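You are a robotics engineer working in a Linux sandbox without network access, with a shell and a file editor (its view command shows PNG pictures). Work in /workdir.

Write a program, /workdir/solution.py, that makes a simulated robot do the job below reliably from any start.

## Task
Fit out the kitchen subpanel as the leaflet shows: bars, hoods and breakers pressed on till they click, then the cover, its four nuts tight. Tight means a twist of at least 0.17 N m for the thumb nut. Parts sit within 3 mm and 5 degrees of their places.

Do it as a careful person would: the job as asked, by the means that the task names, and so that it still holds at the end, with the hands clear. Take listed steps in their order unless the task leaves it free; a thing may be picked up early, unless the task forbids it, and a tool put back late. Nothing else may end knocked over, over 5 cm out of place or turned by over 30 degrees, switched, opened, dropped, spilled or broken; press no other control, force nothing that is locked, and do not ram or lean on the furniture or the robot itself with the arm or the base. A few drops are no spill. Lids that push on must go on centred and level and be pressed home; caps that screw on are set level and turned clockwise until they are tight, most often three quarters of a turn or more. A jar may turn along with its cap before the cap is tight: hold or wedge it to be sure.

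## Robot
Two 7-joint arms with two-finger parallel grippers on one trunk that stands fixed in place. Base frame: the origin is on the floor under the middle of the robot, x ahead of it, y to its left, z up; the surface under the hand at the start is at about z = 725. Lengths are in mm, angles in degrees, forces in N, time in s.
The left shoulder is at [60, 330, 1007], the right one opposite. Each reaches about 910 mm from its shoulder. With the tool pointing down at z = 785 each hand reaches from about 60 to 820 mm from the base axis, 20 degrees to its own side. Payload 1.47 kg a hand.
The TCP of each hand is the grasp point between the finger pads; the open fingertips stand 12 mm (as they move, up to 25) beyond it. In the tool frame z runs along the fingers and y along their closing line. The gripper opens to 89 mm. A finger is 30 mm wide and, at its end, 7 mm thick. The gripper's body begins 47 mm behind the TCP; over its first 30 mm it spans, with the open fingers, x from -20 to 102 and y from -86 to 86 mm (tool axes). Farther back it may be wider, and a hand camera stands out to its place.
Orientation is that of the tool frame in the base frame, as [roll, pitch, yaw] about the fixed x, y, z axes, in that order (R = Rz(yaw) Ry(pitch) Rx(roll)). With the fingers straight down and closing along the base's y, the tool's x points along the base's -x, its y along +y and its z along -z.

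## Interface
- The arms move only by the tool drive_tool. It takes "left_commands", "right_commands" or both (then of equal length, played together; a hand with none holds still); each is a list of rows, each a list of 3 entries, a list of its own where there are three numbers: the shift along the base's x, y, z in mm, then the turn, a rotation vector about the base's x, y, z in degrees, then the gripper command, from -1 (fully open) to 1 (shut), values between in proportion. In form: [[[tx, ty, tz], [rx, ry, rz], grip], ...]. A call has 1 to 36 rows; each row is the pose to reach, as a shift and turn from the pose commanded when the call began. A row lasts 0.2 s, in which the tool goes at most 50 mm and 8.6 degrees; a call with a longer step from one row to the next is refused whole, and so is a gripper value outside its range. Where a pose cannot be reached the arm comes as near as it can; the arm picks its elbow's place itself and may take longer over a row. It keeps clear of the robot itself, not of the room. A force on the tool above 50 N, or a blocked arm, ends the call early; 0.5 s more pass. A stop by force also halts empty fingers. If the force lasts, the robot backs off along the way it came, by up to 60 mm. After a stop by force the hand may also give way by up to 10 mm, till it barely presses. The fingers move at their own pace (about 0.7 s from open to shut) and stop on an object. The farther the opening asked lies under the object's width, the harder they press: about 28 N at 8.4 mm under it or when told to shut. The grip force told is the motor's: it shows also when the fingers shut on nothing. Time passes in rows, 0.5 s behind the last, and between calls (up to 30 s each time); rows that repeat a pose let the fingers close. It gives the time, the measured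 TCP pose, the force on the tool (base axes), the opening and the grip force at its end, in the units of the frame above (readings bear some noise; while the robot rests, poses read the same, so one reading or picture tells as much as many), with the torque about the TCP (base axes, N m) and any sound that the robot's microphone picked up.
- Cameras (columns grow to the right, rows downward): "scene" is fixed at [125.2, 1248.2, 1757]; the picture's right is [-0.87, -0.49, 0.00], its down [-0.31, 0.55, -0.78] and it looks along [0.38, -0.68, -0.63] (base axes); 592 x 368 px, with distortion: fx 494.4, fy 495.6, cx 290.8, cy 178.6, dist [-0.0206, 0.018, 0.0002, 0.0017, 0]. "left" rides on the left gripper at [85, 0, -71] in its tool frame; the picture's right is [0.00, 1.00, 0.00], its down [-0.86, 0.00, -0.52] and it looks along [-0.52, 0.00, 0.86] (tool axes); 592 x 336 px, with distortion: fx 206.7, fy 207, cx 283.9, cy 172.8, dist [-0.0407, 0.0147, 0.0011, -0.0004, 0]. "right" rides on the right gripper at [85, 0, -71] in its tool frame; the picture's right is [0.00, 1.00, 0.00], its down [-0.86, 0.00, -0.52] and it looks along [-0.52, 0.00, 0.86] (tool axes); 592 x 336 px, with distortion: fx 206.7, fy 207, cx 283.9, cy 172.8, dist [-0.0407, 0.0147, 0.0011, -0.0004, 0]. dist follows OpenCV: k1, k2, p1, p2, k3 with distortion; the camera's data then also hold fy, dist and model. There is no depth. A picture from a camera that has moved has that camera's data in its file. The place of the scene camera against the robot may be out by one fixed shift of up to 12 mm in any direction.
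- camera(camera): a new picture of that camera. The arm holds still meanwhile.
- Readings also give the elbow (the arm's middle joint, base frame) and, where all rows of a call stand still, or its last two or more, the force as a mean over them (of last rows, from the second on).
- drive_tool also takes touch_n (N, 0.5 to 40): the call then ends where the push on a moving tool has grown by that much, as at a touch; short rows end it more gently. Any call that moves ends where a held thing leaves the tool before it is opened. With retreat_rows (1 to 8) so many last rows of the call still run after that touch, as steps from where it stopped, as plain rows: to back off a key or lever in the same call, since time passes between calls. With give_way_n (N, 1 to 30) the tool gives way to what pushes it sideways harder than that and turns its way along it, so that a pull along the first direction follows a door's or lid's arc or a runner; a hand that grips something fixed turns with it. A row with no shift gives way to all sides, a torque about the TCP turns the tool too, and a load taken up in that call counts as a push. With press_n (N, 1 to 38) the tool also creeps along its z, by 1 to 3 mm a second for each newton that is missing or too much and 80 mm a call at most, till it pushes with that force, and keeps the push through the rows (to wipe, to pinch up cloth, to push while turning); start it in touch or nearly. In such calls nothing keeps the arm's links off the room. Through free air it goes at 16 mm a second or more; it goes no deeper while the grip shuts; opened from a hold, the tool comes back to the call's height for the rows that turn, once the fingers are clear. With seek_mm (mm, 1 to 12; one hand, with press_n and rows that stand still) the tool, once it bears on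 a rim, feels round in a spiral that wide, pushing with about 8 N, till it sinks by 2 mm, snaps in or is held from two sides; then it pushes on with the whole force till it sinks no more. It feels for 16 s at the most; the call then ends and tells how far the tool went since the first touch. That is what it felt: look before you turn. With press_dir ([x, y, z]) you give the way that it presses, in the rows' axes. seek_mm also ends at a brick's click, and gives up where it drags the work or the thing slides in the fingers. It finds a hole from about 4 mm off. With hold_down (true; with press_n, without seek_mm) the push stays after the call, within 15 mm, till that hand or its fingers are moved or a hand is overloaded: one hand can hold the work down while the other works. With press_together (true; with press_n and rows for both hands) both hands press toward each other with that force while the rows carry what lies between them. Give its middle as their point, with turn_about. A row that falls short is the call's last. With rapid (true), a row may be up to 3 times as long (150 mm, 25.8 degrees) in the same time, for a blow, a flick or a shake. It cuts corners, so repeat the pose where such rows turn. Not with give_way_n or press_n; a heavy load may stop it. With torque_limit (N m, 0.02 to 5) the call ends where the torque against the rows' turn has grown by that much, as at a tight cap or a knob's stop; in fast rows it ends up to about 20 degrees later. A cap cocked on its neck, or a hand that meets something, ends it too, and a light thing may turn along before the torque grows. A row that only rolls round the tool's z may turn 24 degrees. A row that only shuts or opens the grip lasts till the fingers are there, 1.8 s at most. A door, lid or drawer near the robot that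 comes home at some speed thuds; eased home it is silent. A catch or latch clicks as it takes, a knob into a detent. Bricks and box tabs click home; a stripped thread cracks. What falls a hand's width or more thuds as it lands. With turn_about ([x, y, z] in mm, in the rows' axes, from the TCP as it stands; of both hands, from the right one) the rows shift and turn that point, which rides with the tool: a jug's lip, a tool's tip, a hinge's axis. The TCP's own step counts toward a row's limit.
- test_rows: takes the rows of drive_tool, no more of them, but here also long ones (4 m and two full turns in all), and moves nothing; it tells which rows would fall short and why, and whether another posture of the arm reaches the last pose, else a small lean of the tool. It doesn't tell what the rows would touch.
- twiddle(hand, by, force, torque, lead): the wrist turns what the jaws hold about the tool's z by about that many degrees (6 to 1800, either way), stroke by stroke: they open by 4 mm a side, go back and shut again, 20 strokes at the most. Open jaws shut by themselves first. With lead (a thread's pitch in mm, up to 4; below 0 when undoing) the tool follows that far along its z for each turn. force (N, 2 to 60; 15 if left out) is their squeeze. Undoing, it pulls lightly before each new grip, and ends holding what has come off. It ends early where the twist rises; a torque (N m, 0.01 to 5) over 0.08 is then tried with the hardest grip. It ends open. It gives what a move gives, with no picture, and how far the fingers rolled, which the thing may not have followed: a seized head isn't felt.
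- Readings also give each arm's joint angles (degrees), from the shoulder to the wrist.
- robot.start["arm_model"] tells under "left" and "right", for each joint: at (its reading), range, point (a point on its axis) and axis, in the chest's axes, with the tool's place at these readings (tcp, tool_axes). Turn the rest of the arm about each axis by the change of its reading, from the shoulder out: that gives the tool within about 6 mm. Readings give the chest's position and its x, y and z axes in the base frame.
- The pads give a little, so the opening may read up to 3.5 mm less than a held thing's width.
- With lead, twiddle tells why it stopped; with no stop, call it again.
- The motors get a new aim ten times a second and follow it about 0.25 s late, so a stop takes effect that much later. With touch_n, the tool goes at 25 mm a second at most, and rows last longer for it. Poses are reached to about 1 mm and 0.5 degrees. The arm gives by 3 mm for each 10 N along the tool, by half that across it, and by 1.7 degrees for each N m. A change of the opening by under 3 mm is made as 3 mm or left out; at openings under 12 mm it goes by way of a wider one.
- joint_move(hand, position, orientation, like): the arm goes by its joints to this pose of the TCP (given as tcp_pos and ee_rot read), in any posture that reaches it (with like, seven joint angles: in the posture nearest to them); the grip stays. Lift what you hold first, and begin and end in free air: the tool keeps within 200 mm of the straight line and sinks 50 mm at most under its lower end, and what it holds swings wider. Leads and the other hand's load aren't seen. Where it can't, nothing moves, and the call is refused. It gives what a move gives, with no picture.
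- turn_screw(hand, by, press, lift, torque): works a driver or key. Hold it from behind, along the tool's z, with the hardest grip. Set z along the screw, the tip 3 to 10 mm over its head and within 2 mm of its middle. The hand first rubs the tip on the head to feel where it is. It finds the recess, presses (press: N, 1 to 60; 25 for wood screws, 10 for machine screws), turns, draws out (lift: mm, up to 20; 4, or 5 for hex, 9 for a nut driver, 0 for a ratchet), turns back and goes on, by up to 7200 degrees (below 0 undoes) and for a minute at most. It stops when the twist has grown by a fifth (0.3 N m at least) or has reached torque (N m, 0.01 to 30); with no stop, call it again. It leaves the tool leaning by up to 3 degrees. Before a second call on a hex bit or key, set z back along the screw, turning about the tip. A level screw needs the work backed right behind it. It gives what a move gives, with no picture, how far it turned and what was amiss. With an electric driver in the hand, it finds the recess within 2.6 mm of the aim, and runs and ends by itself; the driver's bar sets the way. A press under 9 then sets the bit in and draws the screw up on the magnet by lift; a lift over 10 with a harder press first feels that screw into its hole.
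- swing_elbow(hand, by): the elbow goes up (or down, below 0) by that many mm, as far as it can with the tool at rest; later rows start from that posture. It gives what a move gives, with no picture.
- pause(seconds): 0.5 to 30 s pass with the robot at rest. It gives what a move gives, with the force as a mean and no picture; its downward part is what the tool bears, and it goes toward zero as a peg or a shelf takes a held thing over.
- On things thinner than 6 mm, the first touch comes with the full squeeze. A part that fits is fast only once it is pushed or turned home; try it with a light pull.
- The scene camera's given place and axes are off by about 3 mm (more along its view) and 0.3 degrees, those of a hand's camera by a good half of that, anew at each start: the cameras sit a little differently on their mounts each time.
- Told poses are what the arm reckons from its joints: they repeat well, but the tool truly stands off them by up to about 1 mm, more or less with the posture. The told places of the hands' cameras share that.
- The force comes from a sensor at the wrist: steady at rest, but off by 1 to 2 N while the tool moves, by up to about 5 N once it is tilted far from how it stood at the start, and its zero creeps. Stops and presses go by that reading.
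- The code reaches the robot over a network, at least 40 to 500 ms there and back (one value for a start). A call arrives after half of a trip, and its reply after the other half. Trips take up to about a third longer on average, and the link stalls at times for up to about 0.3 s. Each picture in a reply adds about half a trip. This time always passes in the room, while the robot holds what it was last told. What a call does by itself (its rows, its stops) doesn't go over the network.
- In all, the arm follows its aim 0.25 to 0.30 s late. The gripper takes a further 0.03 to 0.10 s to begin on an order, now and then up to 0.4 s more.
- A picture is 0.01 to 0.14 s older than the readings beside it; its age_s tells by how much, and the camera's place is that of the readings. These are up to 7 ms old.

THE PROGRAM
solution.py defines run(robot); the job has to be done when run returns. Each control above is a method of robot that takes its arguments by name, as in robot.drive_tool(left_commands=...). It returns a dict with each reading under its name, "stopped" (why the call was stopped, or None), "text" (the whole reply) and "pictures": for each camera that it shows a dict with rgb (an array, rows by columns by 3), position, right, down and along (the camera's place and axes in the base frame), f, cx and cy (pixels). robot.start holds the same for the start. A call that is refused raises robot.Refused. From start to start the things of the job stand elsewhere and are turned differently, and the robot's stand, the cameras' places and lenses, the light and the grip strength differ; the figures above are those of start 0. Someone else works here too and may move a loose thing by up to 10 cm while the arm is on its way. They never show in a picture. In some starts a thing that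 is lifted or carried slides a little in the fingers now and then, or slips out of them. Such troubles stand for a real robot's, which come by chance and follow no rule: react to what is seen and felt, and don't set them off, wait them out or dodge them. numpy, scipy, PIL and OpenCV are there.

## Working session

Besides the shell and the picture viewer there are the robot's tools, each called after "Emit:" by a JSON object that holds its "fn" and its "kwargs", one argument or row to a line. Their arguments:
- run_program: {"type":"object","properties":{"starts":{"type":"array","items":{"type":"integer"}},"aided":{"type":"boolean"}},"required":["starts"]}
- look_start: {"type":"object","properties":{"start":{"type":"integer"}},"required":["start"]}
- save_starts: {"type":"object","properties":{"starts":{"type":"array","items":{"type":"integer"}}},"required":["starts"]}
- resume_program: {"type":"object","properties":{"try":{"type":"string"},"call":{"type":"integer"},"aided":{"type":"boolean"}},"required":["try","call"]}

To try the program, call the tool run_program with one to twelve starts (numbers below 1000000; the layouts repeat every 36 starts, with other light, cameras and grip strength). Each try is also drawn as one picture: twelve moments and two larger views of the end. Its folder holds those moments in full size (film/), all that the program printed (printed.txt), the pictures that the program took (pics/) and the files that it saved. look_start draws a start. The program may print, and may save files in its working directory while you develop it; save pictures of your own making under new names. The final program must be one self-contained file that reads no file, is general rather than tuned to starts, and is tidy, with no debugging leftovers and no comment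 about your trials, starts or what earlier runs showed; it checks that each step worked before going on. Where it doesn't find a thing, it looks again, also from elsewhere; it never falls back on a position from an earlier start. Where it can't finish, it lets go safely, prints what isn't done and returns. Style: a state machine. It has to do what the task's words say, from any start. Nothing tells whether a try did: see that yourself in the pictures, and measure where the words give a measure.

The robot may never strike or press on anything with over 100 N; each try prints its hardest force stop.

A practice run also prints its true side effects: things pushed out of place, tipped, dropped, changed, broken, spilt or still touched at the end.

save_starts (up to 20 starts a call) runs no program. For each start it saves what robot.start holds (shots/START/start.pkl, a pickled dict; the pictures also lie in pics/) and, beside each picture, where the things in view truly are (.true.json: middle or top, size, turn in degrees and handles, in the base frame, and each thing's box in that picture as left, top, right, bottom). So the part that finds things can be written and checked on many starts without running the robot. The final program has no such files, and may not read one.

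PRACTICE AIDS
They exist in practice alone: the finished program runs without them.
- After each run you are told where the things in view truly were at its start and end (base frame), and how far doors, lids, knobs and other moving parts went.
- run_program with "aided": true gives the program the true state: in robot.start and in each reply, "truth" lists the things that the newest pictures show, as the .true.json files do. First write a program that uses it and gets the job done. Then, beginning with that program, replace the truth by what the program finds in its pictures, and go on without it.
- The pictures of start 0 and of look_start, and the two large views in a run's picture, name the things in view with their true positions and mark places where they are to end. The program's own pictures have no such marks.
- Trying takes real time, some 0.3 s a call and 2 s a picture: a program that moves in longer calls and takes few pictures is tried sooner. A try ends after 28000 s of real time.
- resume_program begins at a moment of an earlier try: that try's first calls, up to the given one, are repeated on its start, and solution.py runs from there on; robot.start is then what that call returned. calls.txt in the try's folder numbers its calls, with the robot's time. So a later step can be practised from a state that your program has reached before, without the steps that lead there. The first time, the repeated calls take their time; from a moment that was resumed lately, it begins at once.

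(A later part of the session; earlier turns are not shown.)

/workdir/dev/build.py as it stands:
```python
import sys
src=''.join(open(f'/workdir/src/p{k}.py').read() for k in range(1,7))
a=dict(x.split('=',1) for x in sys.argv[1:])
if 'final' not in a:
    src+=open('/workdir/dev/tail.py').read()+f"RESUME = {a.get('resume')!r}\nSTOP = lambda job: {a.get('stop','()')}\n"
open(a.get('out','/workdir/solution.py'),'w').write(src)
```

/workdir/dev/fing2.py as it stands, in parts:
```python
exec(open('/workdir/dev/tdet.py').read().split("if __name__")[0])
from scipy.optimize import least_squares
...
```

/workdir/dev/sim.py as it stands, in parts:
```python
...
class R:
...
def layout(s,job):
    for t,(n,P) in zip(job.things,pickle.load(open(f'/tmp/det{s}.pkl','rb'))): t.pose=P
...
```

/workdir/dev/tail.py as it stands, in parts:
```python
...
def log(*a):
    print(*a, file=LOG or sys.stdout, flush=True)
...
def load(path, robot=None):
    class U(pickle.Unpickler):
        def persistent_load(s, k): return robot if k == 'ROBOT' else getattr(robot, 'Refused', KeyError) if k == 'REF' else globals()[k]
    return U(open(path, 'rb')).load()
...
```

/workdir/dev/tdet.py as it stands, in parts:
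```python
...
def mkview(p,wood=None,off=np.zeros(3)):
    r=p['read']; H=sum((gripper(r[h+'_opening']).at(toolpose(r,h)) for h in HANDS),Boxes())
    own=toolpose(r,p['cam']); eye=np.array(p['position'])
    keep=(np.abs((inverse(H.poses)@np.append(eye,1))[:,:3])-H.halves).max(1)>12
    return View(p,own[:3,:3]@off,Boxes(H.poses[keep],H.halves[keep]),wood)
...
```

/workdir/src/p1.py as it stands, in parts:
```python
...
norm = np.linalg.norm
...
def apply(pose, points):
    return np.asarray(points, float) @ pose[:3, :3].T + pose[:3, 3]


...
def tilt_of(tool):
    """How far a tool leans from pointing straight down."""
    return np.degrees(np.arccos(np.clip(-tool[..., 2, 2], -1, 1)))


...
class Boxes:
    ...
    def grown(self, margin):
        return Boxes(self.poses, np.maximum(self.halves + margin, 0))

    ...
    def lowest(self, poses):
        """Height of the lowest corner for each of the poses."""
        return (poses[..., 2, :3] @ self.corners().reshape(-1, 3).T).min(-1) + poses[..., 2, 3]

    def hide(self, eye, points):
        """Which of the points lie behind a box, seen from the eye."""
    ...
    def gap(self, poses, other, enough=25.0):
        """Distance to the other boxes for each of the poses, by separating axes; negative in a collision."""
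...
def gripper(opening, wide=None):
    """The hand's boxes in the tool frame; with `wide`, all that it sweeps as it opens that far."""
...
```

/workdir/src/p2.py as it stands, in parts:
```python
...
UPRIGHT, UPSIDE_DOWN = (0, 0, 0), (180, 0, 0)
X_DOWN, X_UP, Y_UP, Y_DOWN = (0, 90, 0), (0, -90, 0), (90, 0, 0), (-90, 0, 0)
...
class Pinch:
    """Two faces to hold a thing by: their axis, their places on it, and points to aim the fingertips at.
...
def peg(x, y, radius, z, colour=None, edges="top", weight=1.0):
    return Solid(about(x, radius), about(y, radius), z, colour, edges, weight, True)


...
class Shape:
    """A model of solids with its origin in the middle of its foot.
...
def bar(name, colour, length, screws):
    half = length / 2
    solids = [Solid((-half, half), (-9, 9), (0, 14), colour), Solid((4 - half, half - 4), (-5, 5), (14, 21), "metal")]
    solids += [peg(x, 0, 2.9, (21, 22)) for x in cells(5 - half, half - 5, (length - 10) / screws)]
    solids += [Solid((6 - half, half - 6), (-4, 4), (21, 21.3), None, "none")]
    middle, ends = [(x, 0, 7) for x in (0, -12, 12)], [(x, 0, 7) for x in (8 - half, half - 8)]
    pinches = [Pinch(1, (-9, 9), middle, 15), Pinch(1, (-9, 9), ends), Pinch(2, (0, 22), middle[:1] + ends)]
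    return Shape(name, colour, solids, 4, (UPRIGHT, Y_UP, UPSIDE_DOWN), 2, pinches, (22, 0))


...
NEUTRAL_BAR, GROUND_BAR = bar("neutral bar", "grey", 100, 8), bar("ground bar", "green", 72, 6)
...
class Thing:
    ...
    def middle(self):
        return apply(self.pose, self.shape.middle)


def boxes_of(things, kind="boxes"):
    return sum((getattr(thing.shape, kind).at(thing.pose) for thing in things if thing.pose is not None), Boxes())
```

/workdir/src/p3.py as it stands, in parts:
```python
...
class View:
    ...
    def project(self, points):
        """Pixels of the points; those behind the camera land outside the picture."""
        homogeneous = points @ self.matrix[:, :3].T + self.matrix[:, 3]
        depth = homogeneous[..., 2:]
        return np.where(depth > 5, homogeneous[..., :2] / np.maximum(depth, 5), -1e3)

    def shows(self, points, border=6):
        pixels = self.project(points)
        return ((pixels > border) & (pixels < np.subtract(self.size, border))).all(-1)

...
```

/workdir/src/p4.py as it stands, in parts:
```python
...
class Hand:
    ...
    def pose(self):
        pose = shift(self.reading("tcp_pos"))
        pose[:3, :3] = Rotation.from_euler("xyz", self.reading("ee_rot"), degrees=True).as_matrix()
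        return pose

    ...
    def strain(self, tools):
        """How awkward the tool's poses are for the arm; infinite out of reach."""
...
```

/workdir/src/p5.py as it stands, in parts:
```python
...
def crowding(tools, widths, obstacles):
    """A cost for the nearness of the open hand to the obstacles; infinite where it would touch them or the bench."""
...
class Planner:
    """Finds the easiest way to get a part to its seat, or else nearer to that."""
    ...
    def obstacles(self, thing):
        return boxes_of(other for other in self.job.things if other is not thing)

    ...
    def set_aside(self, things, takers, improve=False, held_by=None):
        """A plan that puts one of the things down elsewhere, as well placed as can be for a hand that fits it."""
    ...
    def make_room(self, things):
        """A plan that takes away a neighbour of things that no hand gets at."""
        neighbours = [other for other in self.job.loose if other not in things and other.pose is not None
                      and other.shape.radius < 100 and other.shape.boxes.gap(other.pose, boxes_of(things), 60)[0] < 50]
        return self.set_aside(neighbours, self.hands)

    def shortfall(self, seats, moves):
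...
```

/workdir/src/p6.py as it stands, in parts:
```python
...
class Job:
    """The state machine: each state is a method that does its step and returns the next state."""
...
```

```bash
cd /workdir; export OMP_NUM_THREADS=1 OPENBLAS_NUM_THREADS=1; cat > /tmp/d1.py <<'E'
import sys
sys.argv=['x']
__name__='d'
exec(open('/workdir/dev/sim.py').read())
job=Job(R()); layout(11,job); pl=Planner(job)
t=[t for t in job.loose if t.shape is GROUND_BAR][0]
G=GROUND_BAR.grasps; tools=t.pose@np.array([g.pose for g in G]); w=np.array([g.width for g in G])
print(len(G),np.isfinite(job.hands[0].strain(tools)).sum(), np.isfinite(crowding(tools,w,pl.obstacles(t))).sum(), t.pose)
ok=np.isfinite(job.hands[0].strain(tools))
for k in np.flatnonzero(ok&(tilt_of(tools)<1))[:6]:
    b=gripper(w[k],w[k]+12); print(G[k].pose[:3,3],b.lowest(tools[k]),[(o.shape.name,b.gap(tools[k],boxes_of([o]))[0].round()) for o in job.things if o is not t and b.gap(tools[k],boxes_of([o]))[0]<20])
import json,collections
c=collections.defaultdict(collections.Counter)
for s in range(36):
    seen={}
    for cam in ('scene','left','right'):
        j=json.load(open(f'shots/{s}/pics/000_{cam}.true.json')); j=j if isinstance(j,list) else j['things']
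        for x in j: seen[(x['name'],tuple(x['centre']))]=x
    for x in seen.values(): c[x['name']][(x.get('tilt'),x['foot_top_z'][1]-x['foot_top_z'][0])]+=1
for k,v in c.items(): print(k,dict(v))
E
python3 /tmp/d1.py; cat dev/tdet.py dev/alldet.sh
```

```text
1340 334 0 [[  0.1  -1.   -0.  497. ]
 [  1.    0.1   0.  346.8]
 [ -0.   -0.    1.  725.6]
 [  0.    0.    0.    1. ]]
[-0.  0. 32.] 732.5442678170505 [('enclosure', np.float64(-2.0))]
[-0.  0. 28.] 728.5442801927072 [('enclosure', np.float64(-6.0))]
[-0.  0. 25.] 725.5442894744499 [('enclosure', np.float64(-6.0))]
[-0.  0. 32.] 732.5442678170505 [('enclosure', np.float64(-2.0))]
[-0.  0. 28.] 728.5442801927072 [('enclosure', np.float64(-6.0))]
[-0.  0. 25.] 725.5442894744499 [('enclosure', np.float64(-6.0))]
subpanel enclosure {(0, 77.0): 36}
panel cover {(0, 28.0): 36}
neutral bar {(90, 18.0): 29, (0, 22.0): 7}
ground bar {(0, 22.0): 9, (90, 18.0): 27}
lug hood {(0, 19.0): 72}
double breaker {(90, 50.0): 36}
ground fault breaker {(90, 25.0): 71, (0, 67.0): 1}
single breaker {(90, 25.0): 140, (0, 67.0): 4}
thumb nut {(0, 16.0): 108}
import sys,pickle,time,json
exec(open('/workdir/src/p1.py').read()+open('/workdir/src/p2.py').read()+open('/workdir/src/p3.py').read())
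np.set_printoptions(precision=1,suppress=True,linewidth=170)
def toolpose(r,h):
    T=shift(r[h+'_tcp_pos']); T[:3,:3]=Rotation.from_euler('xyz',r[h+'_ee_rot'],degrees=True).as_matrix(); return T
def mkview(p,wood=None,off=np.zeros(3)):
    r=p['read']; H=sum((gripper(r[h+'_opening']).at(toolpose(r,h)) for h in HANDS),Boxes())
    own=toolpose(r,p['cam']); eye=np.array(p['position'])
    keep=(np.abs((inverse(H.poses)@np.append(eye,1))[:,:3])-H.halves).max(1)>12
    return View(p,own[:3,:3]@off,Boxes(H.poses[keep],H.halves[keep]),wood)
def draw(view,things,Zm=2):
    im=cv2.resize((255*(np.clip(view.rgb,0,255)[...,::-1]/255)**.7).astype(np.uint8),None,fx=Zm,fy=Zm,interpolation=cv2.INTER_CUBIC)
    B=boxes_of(things,'cores')+view.hands
    for t in things:
        if t.pose is None: continue
        P=apply(t.pose,t.shape.edges[0]); P=P[view.shows(P)]
        if not len(P): continue
        P=P[~B.hide(view.eye,P)]
        for q in view.project(P): cv2.circle(im,tuple(np.round((q*Zm+(Zm-1)/2)*16).astype(int)),10,(0,255,0),-1,cv2.LINE_AA,4)
    return im
def offsets(S): return {h:np.median([OpenFingers.camera_offset(p,toolpose(p['read'],h)) for p in S if p['cam']==h],0) for h in HANDS}
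NAMES={'subpanel enclosure':ENCLOSURE,'panel cover':COVER,'neutral bar':NEUTRAL_BAR,'ground bar':GROUND_BAR,'lug hood':HOOD,'double breaker':DOUBLE,'ground fault breaker':GROUND_FAULT,'single breaker':SINGLE,'thumb nut':NUT}
if __name__=='__main__':
  for s in map(int,sys.argv[1:]):
    S=pickle.load(open(f'/workdir/runs/010_start{s}/shots.pkl','rb'))[:10]
    t0=time.time(); off=offsets(S); V=[mkview(p,None,off[p['cam']]) for p in S]
    things=[Thing(ENCLOSURE),Thing(LEAFLET)]+[Thing(sh) for st in STEPS for sh,_ in st]
    detect(things,[],V); t1=time.time()
    th=list({(t['name'],tuple(t['centre'])):t for p in S for t in p['truth']}.values()); out=[]
    for t in things:
        if t.pose is None: out.append('MISSING '+t.shape.name); continue
        m=Matcher(V,boxes_of([o for o in things if o is not t])); vs=m.best_views(t.middle*[1,1,0]+[0,0,740])
        g,seen,whole=m.score(t.shape,t.pose[None],vs)[:,0]
        t.pose,sh=align(t.shape,t.pose,vs,boxes_of([o for o in things if o is not t],'cores'),[5,5,1,.5,.5,5])
        c=[x for x in th if NAMES.get(x['name']) is t.shape]
        if not c: out.append(f'{t.shape.name} {t.middle} {g/seen:.2f} {sh:.2f}'); continue
        x=min(c,key=lambda x:norm(x['centre']-t.middle)); e=(t.middle-x['centre'])*[1,1,t.shape is not ENCLOSURE]; open('/tmp/errs.txt','a').write(json.dumps([s,t.shape.name,*t.middle,*e])+'\n')
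        out.append(f"{t.shape.name[:3]} {norm(e):.1f}{'!!!' if norm(e)>4 and t.shape is not NUT else ''}/{g/seen*10:.0f}/{sh*10:.0f}")
    print(s,f'{t1-t0:.1f}s',' | '.join(out))
    pickle.dump([(t.shape.name,t.pose) for t in things],open(f'/tmp/det{s}.pkl','wb'))
    cv2.imwrite(f'/workdir/v/det{s}.png',np.vstack([np.hstack([draw(V[k],things)[:,:] for k in row]) for row in ((6,2),(8,3))]))
rm -f /tmp/errs.txt; export OMP_NUM_THREADS=1 OPENBLAS_NUM_THREADS=1; (python3 dev/tdet.py 0 1 2 3 4 5 > /tmp/a.txt 2>&1 &  python3 dev/tdet.py 6 7 8 9 10 11 > /tmp/b.txt 2>&1; wait); cat /tmp/a.txt /tmp/b.txt | sed -E 's/\| (sin|hoo|nut|dou) [0-9.]+\/[0-9]+\/[0-9]+ ?//g'
```

```bash
cd /workdir; export OMP_NUM_THREADS=1 OPENBLAS_NUM_THREADS=1; cat > /tmp/d2.py <<'E'
__name__='d'
exec(open('/workdir/dev/tdet.py').read())
rows=[]
for s in range(12):
    S=pickle.load(open(f'/workdir/runs/010_start{s}/shots.pkl','rb'))[:10]; V=[mkview(p) for p in S]
    D=pickle.load(open(f'/tmp/det{s}.pkl','rb')); row=[]
    P=D[2][1]; c=apply(P,NEUTRAL_BAR.middle)
    vs=sorted([v for v in V if v.shows(c,25) and not v.hands.hide(v.eye,c[None])[0]],key=lambda v:norm(v.eye-c))[:2]
    for v in vs:
        u=v.project(c); im=cv2.getRectSubPix((255*(np.clip(v.rgb,0,255)[...,::-1]/255)**.7).astype(np.uint8),(70,70),tuple(map(float,u)))
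        im=cv2.resize(im,None,fx=3,fy=3,interpolation=cv2.INTER_CUBIC)
        a=(v.project(apply(P,[(0,0,0),(0,0,35)]))-u)*3+105
        cv2.circle(im,tuple(a[1].astype(int)),3,(0,0,255),-1); cv2.putText(im,f'{s} z{P[2,2]:.0f}',(2,12),0,.45,(255,255,255)); row.append(im)
    rows.append(np.hstack(row))
cv2.imwrite('v/nb.png',np.vstack([np.hstack(rows[k:k+3]) for k in range(0,12,3)]))
E
python3 /tmp/d2.py
```

```text
(no output)
```

View /workdir/v/nb.png

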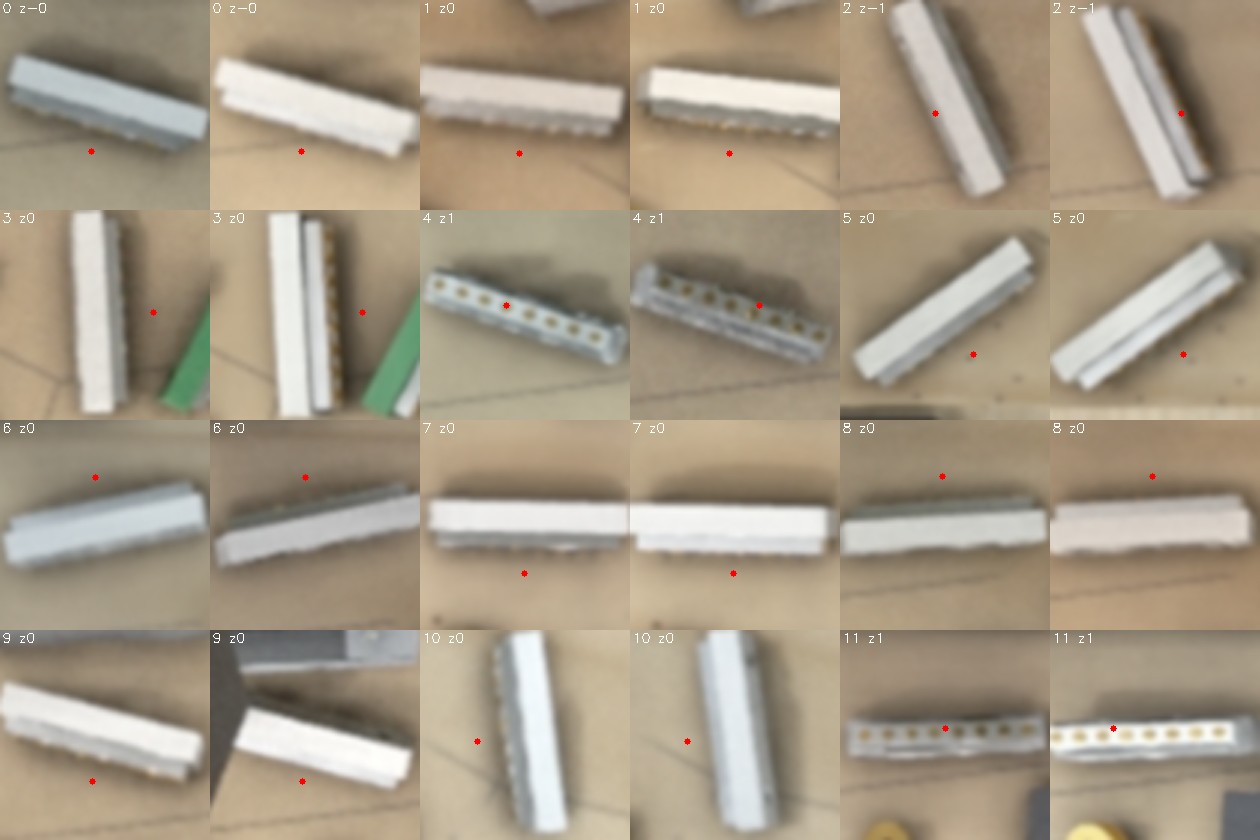

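```bash
cd /workdir; cat > dev/ed.py <<'E'
def sub(f,a,b):
    f=f'/workdir/src/p{f}.py' if isinstance(f,int) else f
    s=open(f).read(); assert s.count(a)==1,(f,a[:60],s.count(a)); open(f,'w').write(s.replace(a,b))
def cut(f,a,z,b):
    """replace from a up to (not including) z"""
    f=f'/workdir/src/p{f}.py' if isinstance(f,int) else f
    s=open(f).read(); assert s.count(a)==1,(f,a[:60],s.count(a)); i=s.index(a); j=s.index(z,i+1) if z else len(s); open(f,'w').write(s[:i]+b+s[j:])
E
PYTHONPATH=dev python3 - <<'E'
from ed import *
sub(2,'solids += [peg(x, 0, 2.9, (21, 22)) for x in','solids += [peg(x, 0, 2.9, (21, 22), "brass", "top", 2) for x in')
sub(2,'''    pinches = [Pinch(1, (-9, 9), middle, 15), Pinch(1, (-9, 9), ends), Pinch(2, (0, 22), middle[:1] + ends)]
    return Shape(name, colour, solids, 4, (UPRIGHT, Y_UP, UPSIDE_DOWN), 2, pinches, (22, 0))''','''    pinches = [Pinch(1, (-9, 9), middle, 15), Pinch(1, (-9, 9), ends), Pinch(1, (-5, 5), [(0, 0, 15.5)], 0),
               Pinch(2, (0, 22), middle[:1] + ends)]
    return Shape(name, colour, solids, 4, (UPRIGHT, Y_UP), 2, pinches, (22, 0))''')
sub(5,'''        return self.set_aside(neighbours, self.hands)
''','''        self.job.lane += boxes_of(things).grown(50)
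        return self.set_aside(neighbours, self.hands)
''')
E
export OMP_NUM_THREADS=1 OPENBLAS_NUM_THREADS=1; bash dev/alldet.sh | cut -c1-150;  (python3 dev/sim.py  2 4 & python3 dev/sim.py 9 11; wait) 2>&1 | cut -c1-400; python3 dev/build.py 'stop=("choose",) if len(job.loose)<12 else ()'
```

```text
0 10.8s enc 1.1/9/6 | leaflet [937.6 192.8 857.1] 0.91 0.93 | neu 1.3/7/7 | gro 1.4/1/6 | gro 0.6/8/8 | gro 1.6/8/7 | cov 1.9/10/9 
1 10.2s enc 0.4/9/6 | leaflet [951.  394.7 856.1] 0.91 0.92 | neu 1.9/7/7 | gro 2.7/8/8 | gro 2.6/8/6 | gro 2.8/7/5 | cov 3.2/9/8 
2 10.3s enc 0.6/9/6 | leaflet [930.7 176.8 855.6] 0.87 0.81 | neu 0.6/9/6 | gro 1.0/7/7 | gro 1.1/9/8 | gro 1.6/8/7 | cov 1.5/10/9 
3 11.4s enc 0.9/9/7 | leaflet [933.7 167.9 859.1] 0.90 0.95 | neu 0.4/8/7 | gro 0.9/7/7 | gro 0.8/8/8 | gro 1.1/8/7 | cov 1.2/10/9 
4 12.5s enc 0.8/9/7 | leaflet [946.4 124.8 858. ] 0.90 0.83 | MISSING neutral bar | gro 1.4/8/7 | gro 0.8/7/8 | gro 1.7/8/7 | cov 1.4/9/9 
5 10.9s enc 0.1/9/6 | leaflet [933.  177.5 858.8] 0.92 0.81 | neu 0.8/8/7 | gro 1.6/8/7 | gro 1.8/8/7 | gro 2.1/9/6 | cov 1.1/10/9 
6 10.9s enc 0.5/9/7 | leaflet [931.1 263.8 855.2] 0.92 0.77 | neu 1.1/8/6 | gro 1.6/8/7 | gro 0.8/8/8 | gro 1.0/9/7 | cov 2.1/10/9 
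7 12.2s enc 0.8/9/7 | leaflet [938.4 338.6 855.5] 0.91 0.40 | neu 2.3/8/8 | gro 1.7/8/8 | gro 2.4/9/7 | gro 2.8/7/7 | cov 0.4/9/9 
8 10.7s enc 0.4/9/7 | leaflet [937.5 205.1 859.2] 0.92 0.87 | neu 1.3/8/6 | gro 0.5/8/7 | gro 0.8/8/7 | gro 1.3/8/6 | cov 1.3/10/9 
9 10.5s enc 1.0/9/6 | leaflet [971.   57.7 855.5] 0.90 0.79 | neu 2.5/7/5 | gro 0.4/0/5 | gro 1.3/8/7 | gro 1.7/8/7 | cov 1.7/10/9 
10 10.4s enc 0.4/9/5 | leaflet [925.9 192.1 855.4] 0.93 0.72 | neu 1.2/8/8 | gro 1.4/8/8 | gro 1.8/9/6 | gro 1.3/8/7 | cov 1.4/10/9 
11 10.9s enc 1.0/9/6 | leaflet [925.1 320.6 858.4] 0.91 0.89 | neu 3.0/3/4 | MISSING ground bar | gro 0.1/8/7 | gro 0.3/8/7 | cov 1.9/10/9 
2 9s NB>r12 [gbl9] GB>r14 [nl4] [el1[-60.  40.]] Hl6 Hl9 DB>r8 GFB>r11 GFB>r12 SB>r11 SB>r18 SB>r11 SB>r13 [el1[-40.  10.]] Cl3 Nl8 Nl8 Nl8 Nr7
4 1s [gbl6] [el1[-110.    0.]] GB>l14 FAIL no way to go on with the neutral bar
9 10s [gbl7] [nbr24] [el1[-80. -10.]] NB>r12 GBl5 Hl4 Hl6 DB>r11 GFB>r10 GFB>r11 SB>r11 SB>r18 SB>r11 SB>r13 [nr4] [nl5] [er1[-20. -50.]] Cl3 Nl7 Nr10 Nl8 Nl9
11 2s [hl2] [nr4] [sbl8] FAIL no way to go on with the neutral bar
```

Emit:
{"fn": "run_program", "kwargs": {
  "starts": [0,7],
  "aided": true
}}

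```text
start 0: the program ran to its end; ended at 369 s after 202 calls; force stops 0; side effects: none; picture: runs/013_start0/film.png
truly, at the start (base frame, mm): subpanel enclosure middle [675.0, 187.0, 764.0], turned -96.0 degrees; panel cover middle [687.0, 593.0, 739.0], turned 83.0 degrees; neutral bar middle [486.0, 90.0, 734.0], turned -106.0 degrees; ground bar middle [504.0, 284.0, 736.0], turned -89.0 degrees; lug hood middle [490.0, 489.0, 734.0], turned -96.0 degrees; lug hood middle [580.0, -51.0, 734.0], turned -47.0 degrees; double breaker middle [464.0, -88.0, 750.0], turned -1.0 degrees; ground fault breaker middle [599.0, -120.0, 737.0], turned -56.0 degrees; single breaker middle [583.0, -315.0, 737.0], turned -45.0 degrees; single breaker middle [506.0, -208.0, 737.0], turned 123.0 degrees; ground fault breaker middle [856.0, -110.0, 737.0], turned -131.0 degrees; single breaker middle [744.0, -118.0, 737.0], turned 51.0 degrees; single breaker middle [706.0, -306.0, 737.0], turned -112.0 degrees; thumb nut middle [471.0, 369.0, 733.0], turned 62.0 degrees; thumb nut middle [519.0, 203.0, 733.0], turned -52.0 degrees; thumb nut middle [451.0, 240.0, 733.0], turned 57.0 degrees
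truly, at the end (base frame, mm): subpanel enclosure middle [670.0, 190.0, 764.0], turned -95.0 degrees; panel cover middle [687.0, 593.0, 739.0], turned 83.0 degrees; neutral bar middle [727.0, 240.0, 770.0], turned -95.0 degrees; ground bar middle [717.0, 121.0, 770.0], turned -96.0 degrees; lug hood middle [669.0, 307.0, 771.0], turned -96.0 degrees; lug hood middle [621.0, 311.0, 771.0], turned 85.0 degrees; double breaker middle [639.0, 245.0, 775.0], turned -94.0 degrees; single breaker middle [506.0, -208.0, 737.0], turned 123.0 degrees; single breaker middle [744.0, -118.0, 737.0], turned 51.0 degrees; thumb nut middle [471.0, 369.0, 733.0], turned 62.0 degrees; thumb nut middle [519.0, 203.0, 733.0], turned -52.0 degrees; thumb nut middle [451.0, 240.0, 733.0], turned 57.0 degrees; leaflet middle [955.0, 189.0, 858.0], turned -99.0 degrees
left: 11 t 368.9 real 552

start 7: the program ran to its end; ended at 249 s after 172 calls; force stops 0; side effects: none; picture: runs/013_start7/film.png
truly, at the start (base frame, mm): subpanel enclosure middle [663.0, 324.0, 764.0], turned -84.0 degrees; panel cover middle [594.0, 646.0, 739.0], turned 1.0 degrees; neutral bar middle [463.0, 88.0, 734.0], turned -91.0 degrees; ground bar middle [438.0, 343.0, 734.0], turned 94.0 degrees; lug hood middle [473.0, 438.0, 734.0], turned 58.0 degrees; lug hood middle [422.0, -9.0, 734.0], turned -91.0 degrees; double breaker middle [478.0, -208.0, 750.0], turned -53.0 degrees; ground fault breaker middle [574.0, 42.0, 737.0], turned -51.0 degrees; single breaker middle [675.0, -91.0, 737.0], turned 126.0 degrees; single breaker middle [846.0, 33.0, 737.0], turned -128.0 degrees; ground fault breaker middle [737.0, 108.0, 737.0], turned 137.0 degrees; single breaker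 middle [460.0, -101.0, 737.0], turned 172.0 degrees; single breaker middle [574.0, -37.0, 737.0], turned -174.0 degrees; thumb nut middle [500.0, 381.0, 733.0], turned -44.0 degrees; thumb nut middle [442.0, 273.0, 733.0], turned 140.0 degrees; thumb nut middle [510.0, 176.0, 733.0], turned -176.0 degrees
truly, at the end (base frame, mm): subpanel enclosure middle [663.0, 324.0, 764.0], turned -84.0 degrees; panel cover middle [594.0, 646.0, 739.0], turned 1.0 degrees; neutral bar middle [710.0, 384.0, 770.0], turned 96.0 degrees; ground bar middle [487.0, -11.0, 734.0], turned -31.0 degrees; lug hood middle [473.0, 438.0, 734.0], turned 58.0 degrees; lug hood middle [422.0, -9.0, 734.0], turned -91.0 degrees; double breaker middle [478.0, -208.0, 750.0], turned -53.0 degrees; ground fault breaker middle [574.0, 42.0, 737.0], turned -51.0 degrees; single breaker middle [460.0, -101.0, 737.0], turned 172.0 degrees; single breaker middle [574.0, -37.0, 737.0], turned -174.0 degrees; thumb nut middle [500.0, 381.0, 733.0], turned -44.0 degrees; thumb nut middle [442.0, 273.0, 733.0], turned 140.0 degrees; thumb nut middle [510.0, 176.0, 733.0], turned -176.0 degrees
138 Setback in put_down: something lies where the ground bar was to go
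143 Setback in put_down: something lies where the ground bar was to go
148 Setback in put_down: something lies where the ground bar was to go
153 Setback in put_down: something lies where the ground bar was to go
158 Setback in put_down: something lies where the ground bar was to go
164 Setback in recover: no place to put the ground bar down
169 Setback in recover: no place to put the ground bar down
171 Not done: ground bar, hood, hood, double breaker, ground fault breaker, ground fault breaker, single breaker, single breaker, single breaker, single b
left: 15 t 248.7 real 334
```

```bash
cd /workdir; cat > dev/lg.sh <<'E'
# usage: lg.sh run from to : compact log between call numbers
awk -v a=$2 -v b=$3 '{n=($1=="==")?$2:$1; if(n ~ /^[0-9]+$/) cur=n; if(cur>=a && cur<=b) print}' /workdir/runs/$1/log.txt | sed -E 's/ +/ /g; s/\[ /[/g; s/ T \[[^]]*\]//; s/ real [0-9]+ cpu [0-9]+//; s/\. /. /g' | if [ -z "$4" ]; then sed -E 's/ q \[[^]]*\]//'; else cat; fi | cut -c1-${5:-260}
E
bash dev/lg.sh 013_start0 0 125 q
```

```text
== 0 survey
1 t3 l joint0 {'position': [400.0, 580.0, 940.0], 'orientation': [180.0, 0.0, 0.0], 'like': [np.float64(-36.32682595212023), -15, 0, 130, 0, 60, -36.32682595212023]} [399.9 579.7 940.1] F [0.1 0. 0.3] o 88.8 q [-41, -7, 4, 129, 0, 57, -36] 
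2 t7 r joint0 {'position': [400.0, -500.0, 940.0], 'orientation': [180.0, 0.0, 0.0], 'like': [np.float64(-26.56505117707799), -15, 0, 130, 0, 60, -26.56505117707799]} [399.5 -499.9 940. ] F [0. -0.1 0.1] o 88.8 q [-21, -15, -5, 137, -1, 57, -25] 
3 t8 r drive6 [414.8 -329.9 945.1] F [0. -0.1 0.2] o 88.8 q [-8, -42, 10, 168, 15, 23, -10] 
5 t11 r drive8 [666.4 -330.3 944.7] F [-0.2 -0.1 0.3] o 88.8 q [-15, 11, 15, 120, -6, 18, 5] 
7 t13 r drive8 [663.9 -80.2 945.3] F [-0.2 0. -0.1] o 88.8 q [15, 20, 10, 105, -33, 29, 49] 
9 t16 r drive8 [415.4 -80.4 944.5] F [0.1 -0.2 0. ] o 88.8 q [22, -19, 17, 148, -29, 28, 63] 
11 t19 r drive12 [400.1 -499.7 940.5] F [0.1 0. -0.1] o 88.8 q [16, -20, -40, 137, -15, 59, -13] 
12 t21 l drive6 [415.2 660.5 945.2] F [0.7 -0.6 -0.7] o 88.8 q [-40, -6, -9, 135, 39, 36, -78] 
14 t23 l drive8 [665.4 659.2 944.5] F [0.3 -0.8 -0.6] o 88.8 q [-28, 27, -4, 93, 30, 35, -53] 
16 t25 l drive7 [664.1 420.7 944.8] F [0.5 -0.7 -0.9] o 88.8 q [-4, 11, -4, 118, 16, 19, -22] 
18 t28 l drive8 [665.4 169.7 945.5] F [0.6 -0.5 -0.7] o 88.8 q [24, 14, -9, 114, -16, 22, 29] 
20 t30 l drive8 [415.1 170.7 944.3] F [0.9 -0.4 -1.1] o 88.8 q [30, -30, -2, 158, -35, 27, 55] 
22 t32 l drive8 [415.1 419.8 945.8] F [0. -0.6 -0.7] o 88.8 q [18, -47, -42, 163, -40, 29, 10] 
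[('enclosur', [676.0, 188.0, 757.0]), ('leaflet', [937.0, 183.0, 857.0]), ('neutral ', [487.0, 91.0, 734.0]), ('ground b', [504.0, 285.0, 737.0]), ('hood', [581.0, -50.0, 734.0]), ('hood', [491.0, 491.0, 734.0]), ('double b', [464.0, -88.0, 750.0]), ('ground f
== 23 choose
PLAN neutral bar right cost 11.2 w22 at [475.2 50.6 752.2] tilt 0 up [-0. 1. -0.] -> HO [520. -7.8 862.2] g2 [-12. 0. 32.] (-55, 53, 34) [735.2 249.4 790. ] tilt 0 up [0. -0. 1.]
== 25 pick
26 t46 l drive6 [400.2 579.6 940.3] F [0.1 0. 0.2] o 88.8 q [39, -22, -69, 128, -24, 62, -17] 
27 t50 r drive16 [475.1 50.9 836.4] F [-0.3 -0.3 0. ] o 33.9 q [53, 27, -12, 103, 7, 50, -36] 
 align a0028_neutral met 0.74 moved [-1.7 -0.3 0.4] [0. 0. -0.2] err [-0.8 0.7 0.7] yaw -106.45
29 t51 r drive2 [472.9 50.2 836.8] F [-0.1 0. -0.1] o 33.9 q [53, 26, -12, 104, 7, 49, -35] 
30 t56 r drive19 {'touch_n': 4.0} [473.9 50.3 752.5] F [-0.3 -0.1 0.2] o 33.9 q [51, 35, -9, 106, 8, 39, -36] 
31 t56 r drive1 [473.9 50.3 752.6] F [-0.2 -0.2 0.1] o 22.1 q [51, 35, -9, 106, 8, 39, -36] 
== 31 hand_over
32 t61 r drive18 [478.5 -13. 881.9] F [0. 0.1 -0.7] o 22.1 q [33, 10, -7, 127, 70, 44, -28] 
 align a0033_neutral met 0.73 moved [-1. 0.3 -0.4] [0.1 1.1 0.5] err [-0.5 -0.2 0.7] yaw 178.94
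34 t64 l drive14 [532.6 105.5 976.9] F [-0.3 -1.7 -0.5] o 30.0 q [116, -22, -98, 120, 29, 48, -5] 
35 t66 l drive4 [531.8 56.9 927.3] F [-0.2 -2.2 -0.8] o 30.0 q [131, -28, -107, 122, 26, 36, -3] 
 align a0036_neutral met 0.87 moved [0.9 -0.9 1.3] [-0.1 -1.4 0.1] err [0.4 1.3 0.5] yaw 179.83
37 t67 l drive2 [533.2 47.8 916.3] F [-0.5 -2.1 -0.9] o 30.0 q [134, -30, -110, 122, 25, 34, -1] 
38 t70 l drive11 {'touch_n': 4.0} [532.1 15.8 884.9] F [-0.3 -1.9 -0.6] o 30.0 q [143, -35, -115, 121, 23, 27, 0] 
39 t71 l drive1 [532.1 16.1 884.4] F [-0.5 -1.8 -0.9] o 17.9 q [143, -35, -115, 121, 23, 27, 0] 
40 t72 r drive1 [478. -13.2 882.6] F [0. 0. 0.] o 34.4 q [33, 10, -7, 128, 70, 44, -28] 
41 t74 r drive6 [477.8 -91.4 959.8] F [-0.2 0. -0.1] o 34.4 q [27, -2, -13, 130, 55, 55, -20] 
== 41 insert
42 t77 r drive12 [399.9 -500.2 940.2] F [-0.2 0. 0.1] o 34.4 q [1, -17, -26, 137, -9, 58, -19] 
43 t80 l drive14 [735.1 249.6 856.5] F [-0.3 -0.1 0.2] o 17.9 q [166, -55, -142, 60, -31, 73, 104] 
 align a0044_neutral met 0.71 moved [1.1 -1.2 -0.4] [-0.1 0.5 0.2] err [-1.2 1.8 -0.1] yaw -96.18
 align a0044_enclosure met 0.59 moved [-1.9 0.6 -1. ] [-0. -0. 0.] err [-0.9 1.5 -8.4] yaw -95.60
45 t81 l drive2 [735.1 249.6 856.6] F [0.1 -0.1 0.2] o 17.9 q [166, -55, -142, 60, -31, 73, 105] 
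46 t84 l drive12 {'touch_n': 4.0} [734.1 248.8 804.3] F [-0.2 -0.3 0.2] o 17.9 q [163, -60, -137, 63, -38, 69, 108] 
 align a0047_neutral met 0.77 moved [-0. 0. -0.3] [0. 0. 0.1] err [-1.1 1.7 0.1] yaw -95.32
 align a0047_enclosure met 0.62 moved [-0. -0.2 0.3] [0. -0. -0.1] err [-1. 1.3 -8.2] yaw -95.66
48 t86 l drive2 [734.1 248.4 804.4] F [-0.2 -0.1 0. ] o 17.9 q [163, -60, -137, 63, -39, 69, 108] 
49 t86 l drive1 [735.1 248.7 804.6] F [0.4 0. 0.4] o 17.9 q [163, -61, -136, 63, -38, 69, 107] 
50 t87 l drive1 [734.6 249.3 804.2] F [0.1 0. 0.1] o 17.9 q [163, -60, -137, 63, -39, 69, 108] 
51 t88 l drive1 [733.4 248.7 804.9] F [-0.1 -0.3 0.7] o 17.9 q [162, -60, -136, 63, -38, 69, 108] 
52 t90 l drive5 {'touch_n': 4.0} [734.9 248.6 792.4] F [0.1 0. 0.7] o 17.9 q [163, -61, -137, 63, -39, 68, 108] stopped in row 5 (left hand): the force on the tool changed by as much as was asked; the commanded pose now lies on the row's line, as far along as 
53 t107 l drive6 {'press_n': 10, 'seek_mm': 4} [732.7 250.7 791. ] F [2.3 0.4 6.6] o 18.5 q [161, -62, -134, 64, -42, 68, 111] the left tool went since the first touch: [-2.4, 2.2, -1.3]
54 t108 l drive2 [732.7 250.7 791. ] F [5.4 -0.4 3.2] o 18.5 q [161, -62, -134, 64, -42, 68, 111] 
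55 t109 l drive2 [732.7 250.7 791. ] F [3.1 -0.6 2.8] o 18.5 q [161, -62, -134, 64, -42, 68, 111] 
56 t110 l drive2 [732.8 250.7 791. ] F [1.3 0.4 3.4] o 18.5 q [161, -62, -134, 64, -42, 68, 111] 
57 t111 l drive2 [732.8 250.7 791. ] F [0.3 0.2 2.7] o 18.5 q [161, -62, -134, 64, -42, 68, 111] 
== 57 press
58 t113 l drive6 {'press_n': 22, 'give_way_n': 2} [733. 250.7 790.6] F [-2.6 0.4 19.7] o 18.5 q [161, -62, -134, 64, -42, 68, 110] 
59 t115 l drive6 {'press_n': 36, 'give_way_n': 2} [732.8 250.8 789.4] F [-3.5 0.4 35.1] o 17.9 q [161, -63, -134, 64, -42, 68, 109] heard: snap
60 t116 l drive2 [732.7 250.8 789.4] F [6.8 -0.7 20.4] o 17.9 q [160, -62, -133, 65, -42, 67, 110] 
61 t117 l drive2 [732.7 250.8 789.3] F [9.7 -2.5 12.9] o 17.9 q [160, -62, -133, 65, -42, 67, 110] 
62 t118 l drive2 [732.8 250.8 789.4] F [8.4 -2.2 10.1] o 17.9 q [160, -62, -133, 64, -42, 68, 110] 
63 t119 l drive2 [732.9 250.8 789.4] F [7.4 -2.2 6.5] o 17.9 q [161, -63, -133, 64, -42, 68, 109] 
64 t120 l drive2 [732.9 250.7 789.3] F [4.5 -1.7 6.8] o 17.9 q [161, -63, -133, 63, -42, 69, 109] 
65 t121 l drive2 [733. 250.7 789.3] F [3.5 -0.4 6. ] o 17.9 q [161, -63, -133, 63, -42, 69, 109] 
== 65 leave
66 t122 l drive1 [733. 250.8 789.3] F [-0.1 -0.1 0.3] o 29.7 q [161, -63, -133, 63, -42, 69, 109] 
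67 t124 l drive4 [729.5 251.3 844.4] F [-0.1 0.2 0.4] o 29.7 q [162, -60, -131, 60, -40, 76, 108] 
== 67 choose
PLAN ground bar left cost 5.9 w18 at [504.2 284.9 757.7] tilt 0 up [0. 0. 1.] -> (65, 53, 34) [720.4 118.4 789.3] tilt 0 up [0. -0. 1.]
== 68 pick
69 t131 l drive27 [504.9 285.1 849.6] F [0.3 0.1 0.2] o 29.7 q [106, -55, -89, 126, -60, 70, -40] 
 align a0070_ground met 0.82 moved [-0.6 -2.2 0.4] [0. -0. -0.5] err [-0.4 -1.3 1. ] yaw -89.09
71 t132 l drive2 [503.4 282.6 849.6] F [0.3 0.1 0.1] o 29.7 q [107, -55, -89, 126, -60, 70, -40] 
72 t137 l drive21 {'touch_n': 4.0} [503.6 282.5 757.7] F [0.2 -0.2 0.2] o 29.7 q [113, -60, -103, 127, -71, 62, -36] 
73 t138 l drive1 [503.5 282.7 757.5] F [-0.1 -0.3 0.2] o 17.9 q [113, -60, -103, 127, -71, 62, -36] 
== 73 insert
74 t142 l drive17 [720.1 118.1 857.1] F [0.1 0.1 -0.1] o 17.9 q [171, -70, -111, 50, -61, 86, -57] 
 align a0075_ground met 0.80 moved [-0.9 0.6 0.7] [0.1 -0.2 0.3] err [-0.3 -0. -0.1] yaw -95.65
 align a0075_enclosure met 0.63 moved [-0.3 -0.2 -0.7] [-0. 0. 0.4] err [-0.3 0.1 -8.9] yaw -95.29
76 t144 l drive2 [721.7 117.9 856.8] F [-0.1 0. -0.3] o 17.9 q [172, -71, -111, 49, -61, 86, -57] 
77 t147 l drive12 {'touch_n': 4.0} [720.6 117.4 804.5] F [-0.3 -0.3 0. ] o 17.9 q [170, -74, -113, 53, -63, 82, -56] 
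 align a0078_ground met 0.82 moved [0.1 0.6 0.1] [0.1 -0.1 0. ] err [-0.4 0.3 0.2] yaw -95.70
 align a0078_enclosure met 0.56 moved [-0.5 0.2 -0. ] [-0. 0. 0.] err [-0.8 0.3 -8.9] yaw -95.26
79 t148 l drive2 [720.9 118.6 804.7] F [0. 0. -0.3] o 17.9 q [170, -74, -112, 53, -63, 81, -56] 
80 t149 l drive1 [721.4 117.9 804.3] F [-0.2 0.2 -0.2] o 17.9 q [170, -74, -112, 53, -63, 81, -56] 
81 t150 l drive1 [720.4 118.1 805.1] F [-0.2 0.1 -0.1] o 17.9 q [170, -74, -113, 53, -63, 82, -55] 
82 t150 l drive1 [721.7 118.1 804.1] F [0.1 -0.2 -0.3] o 17.9 q [170, -74, -112, 53, -63, 81, -56] 
83 t152 l drive4 {'touch_n': 4.0} [721.7 118.1 798.2] F [0.1 -0.1 -0.2] o 17.9 q [170, -75, -112, 53, -63, 81, -56] stopped in row 3 (left hand): the force on the tool changed by as much as was asked; the commanded pose now lies on the row's line, as far along
84 t169 l drive6 {'press_n': 10, 'seek_mm': 4} [720.6 119.2 791.9] F [-1.9 -0.2 8.4] o 17.9 q [170, -75, -112, 53, -64, 81, -57] the left tool went since the first touch: [-1.0, 1.1, -0.4]
85 t170 l drive2 [720.6 119.2 791.9] F [0.5 -0.7 4.8] o 17.9 q [170, -75, -112, 54, -64, 81, -57] 
86 t171 l drive2 [720.6 119.2 791.9] F [1.6 -0.7 3.6] o 17.9 q [170, -75, -112, 54, -64, 81, -57] 
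87 t172 l drive2 [720.6 119.2 792. ] F [1.3 -0.6 3.1] o 17.9 q [170, -75, -112, 54, -64, 81, -57] 
88 t173 l drive2 [720.6 119.2 792. ] F [-1.4 0.3 2.6] o 17.9 q [170, -76, -112, 53, -64, 81, -57] 
== 88 press
89 t175 l drive6 {'press_n': 22, 'give_way_n': 2} [720.7 119.1 790.9] F [-3.2 1.4 19.3] o 18.5 q [170, -76, -112, 52, -64, 81, -58] heard: snap
90 t176 l drive2 [720.7 119.1 790.9] F [-0.9 0.1 13.4] o 18.5 q [170, -76, -112, 53, -64, 81, -57] 
91 t177 l drive2 [720.7 119.1 790.9] F [2. -1.1 7.7] o 18.5 q [170, -76, -112, 53, -64, 81, -57] 
92 t178 l drive2 [720.7 119.1 790.9] F [2.8 -1.3 6.4] o 18.5 q [170, -76, -112, 53, -64, 81, -57] 
93 t179 l drive2 [720.7 119.1 790.9] F [1.5 -1.6 5.2] o 18.5 q [170, -76, -112, 52, -64, 81, -58] 
94 t180 l drive2 [720.8 119. 790.9] F [-0.3 -0.2 4.6] o 18.5 q [170, -76, -112, 52, -64, 82, -58] 
== 94 leave
95 t182 l drive1 [720.7 119.1 790.8] F [-0.1 -0.1 0.1] o 29.7 q [170, -76, -112, 52, -64, 81, -58] 
96 t183 l drive4 [719.6 119.1 847.2] F [0. 0.1 0. ] o 29.7 q [172, -72, -110, 49, -62, 87, -59] 
== 96 choose
PLAN hood left cost 4.1 w23 at [490.8 490.8 752.9] tilt 0 up [0. -0. 1.] -> (-116, -11, 35.5) [672.9 304.9 785.9] tilt 0 up [-0. -0. 1.]
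== 97 pick
98 t187 l drive16 [490.1 491.5 850.1] F [0. 0. 0.3] o 34.4 q [83, -44, -95, 124, -51, 62, 10] 
 align a0099_hood met 0.95 moved [-0.3 -1.4 -0.1] [0. -0. -0.7] err [0.5 0.4 0.4] yaw -5.88
100 t188 l drive2 [491.5 489.6 850.1] F [0.1 0.4 -0.1] o 34.4 q [83, -44, -95, 124, -51, 63, 10] 
101 t189 l drive1 [490.3 488.7 850.2] F [0.1 0.2 0.3] o 34.4 q [83, -44, -95, 125, -52, 62, 10] 
102 t190 l drive1 [490.5 489.7 849.2] F [0.1 0.2 0.1] o 34.4 q [83, -44, -95, 124, -51, 62, 10] 
103 t195 l drive22 {'touch_n': 4.0} [489.9 489.1 753.2] F [0.3 0. -0.1] o 34.4 q [93, -50, -111, 126, -64, 52, 16] 
104 t196 l drive1 [489.9 489.1 753.3] F [-0.2 -0.2 -0.1] o 22.7 q [93, -50, -111, 126, -64, 52, 16] 
== 104 insert
105 t201 l drive18 [672.4 304.5 853.3] F [-0.1 0.3 -0.2] o 22.7 q [138, -55, -114, 85, -52, 72, 25] 
 align a0106_hood met 0.95 moved [-0.1 0. -0.6] [-0. 2.4 0. ] err [0.9 0.8 0.1] yaw -5.40
 align a0106_enclosure met 0.54 moved [-0.1 1.5 1.5] [0. -0. -0.2] err [-0.9 0.8 -7.4] yaw -95.44
107 t202 l drive2 [673.7 306.4 853. ] F [-0.1 0. 0. ] o 22.7 q [140, -56, -115, 81, -50, 76, 23] 
108 t205 l drive10 {'touch_n': 4.0} [673.6 306.3 809.1] F [0.1 0.1 -0.2] o 22.7 q [141, -60, -117, 83, -53, 72, 25] 
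 align a0109_hood met 0.82 moved [1.9 0. -1. ] [-0. 1.3 0. ] err [2.2 1.3 0.8] yaw -5.39
 align a0109_enclosure met 0.63 moved [-0.2 0. -0.4] [0. -0. 0.1] err [-1.2 0.8 -7.8] yaw -95.36
110 t206 l drive2 [671.6 305.9 809. ] F [-0.2 -0.1 0. ] o 22.7 q [141, -60, -117, 82, -53, 73, 25] 
111 t207 l drive1 [671.7 305.8 809. ] F [-0.2 -0.1 0.2] o 22.7 q [142, -60, -117, 82, -53, 74, 24] 
112 t208 l drive1 [671.2 307.1 809.3] F [-0.2 0. 0.1] o 22.7 q [141, -60, -117, 82, -53, 74, 24] 
113 t209 l drive1 [671.6 306. 809.6] F [-0.2 -0.1 0.1] o 22.7 q [141, -60, -117, 83, -53, 73, 25] 
114 t210 l drive6 {'touch_n': 4.0} [671. 306.5 803.7] F [-0.4 0.2 0.5] o 22.7 q [141, -60, -117, 83, -54, 72, 25] stopped in row 3 (left hand): the force on the tool changed by as much as was asked; the commanded pose now lies on the row's line, as far along a
115 t222 l drive6 {'press_n': 10, 'seek_mm': 4} [674.2 307.4 790.6] F [-0.6 0.1 1.8] o 22.7 q [140, -62, -117, 83, -55, 71, 24] the left tool went since the first touch: [2.5, 1.4, -13.0] | stopped in row 6 (left hand): it sank and bears again, or is held from
116 t222 l drive2 [673.9 307.3 807.3] F [-0.1 -0.1 -0.1] o 22.7 q [140, -61, -116, 83, -54, 72, 24] 
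 align a0117_hood met 0.67 moved [-2.6 0.1 1.8] [0. -1.7 -0. ] err [-0.2 1.3 -0.7] yaw -6.06
 align a0117_enclosure met 0.52 moved [-0.3 0. 0.1] [0. -0. 0.] err [-0.4 0.8 -7.7] yaw -95.35
118 t224 l drive2 [673.7 306. 807.1] F [0.1 0.3 0.3] o 22.7 q [140, -60, -116, 84, -54, 72, 25] 
119 t225 l drive1 [673.8 305.8 807.3] F [-0.3 -0.2 0.1] o 22.7 q [140, -60, -116, 84, -55, 71, 26] 
120 t225 l drive1 [672.1 306.4 807.2] F [0.1 -0.2 -0.1] o 22.7 q [140, -60, -116, 84, -54, 72, 25] 
121 t226 l drive1 [674.2 305.9 807.5] F [0.1 0.1 -0.2] o 22.7 q [140, -60, -116, 83, -54, 72, 25] 
122 t228 l drive5 {'touch_n': 4.0} [674.3 306.5 800.6] F [-0.6 0.5 0.2] o 22.7 q [140, -61, -117, 83, -55, 71, 26] stopped in row 4 (left hand): the force on the tool changed by as much as was asked; the commanded pose now lies on the row's line, as far along 
123 t233 l drive6 {'press_n': 10, 'seek_mm': 4} [672.5 307.2 790.4] F [0.4 0.5 1.3] o 22.7 q [139, -61, -117, 86, -56, 68, 26] the left tool went since the first touch: [-1.4, 0.6, 0.0] | stopped in row 6 (left hand): it sank and bears again, or is held from t
== 123 press
124 t235 l drive6 {'press_n': 22, 'give_way_n': 2} [672.8 306.9 790.1] F [-1.9 0.8 19.8] o 22.7 q [139, -61, -117, 86, -57, 68, 26] 
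125 t236 l drive6 {'press_n': 36, 'give_way_n': 2} [672.4 306.9 788.9] F [-0.4 1.4 34.2] o 22.7 q [138, -61, -117, 87, -57, 67, 26] heard: snap
```

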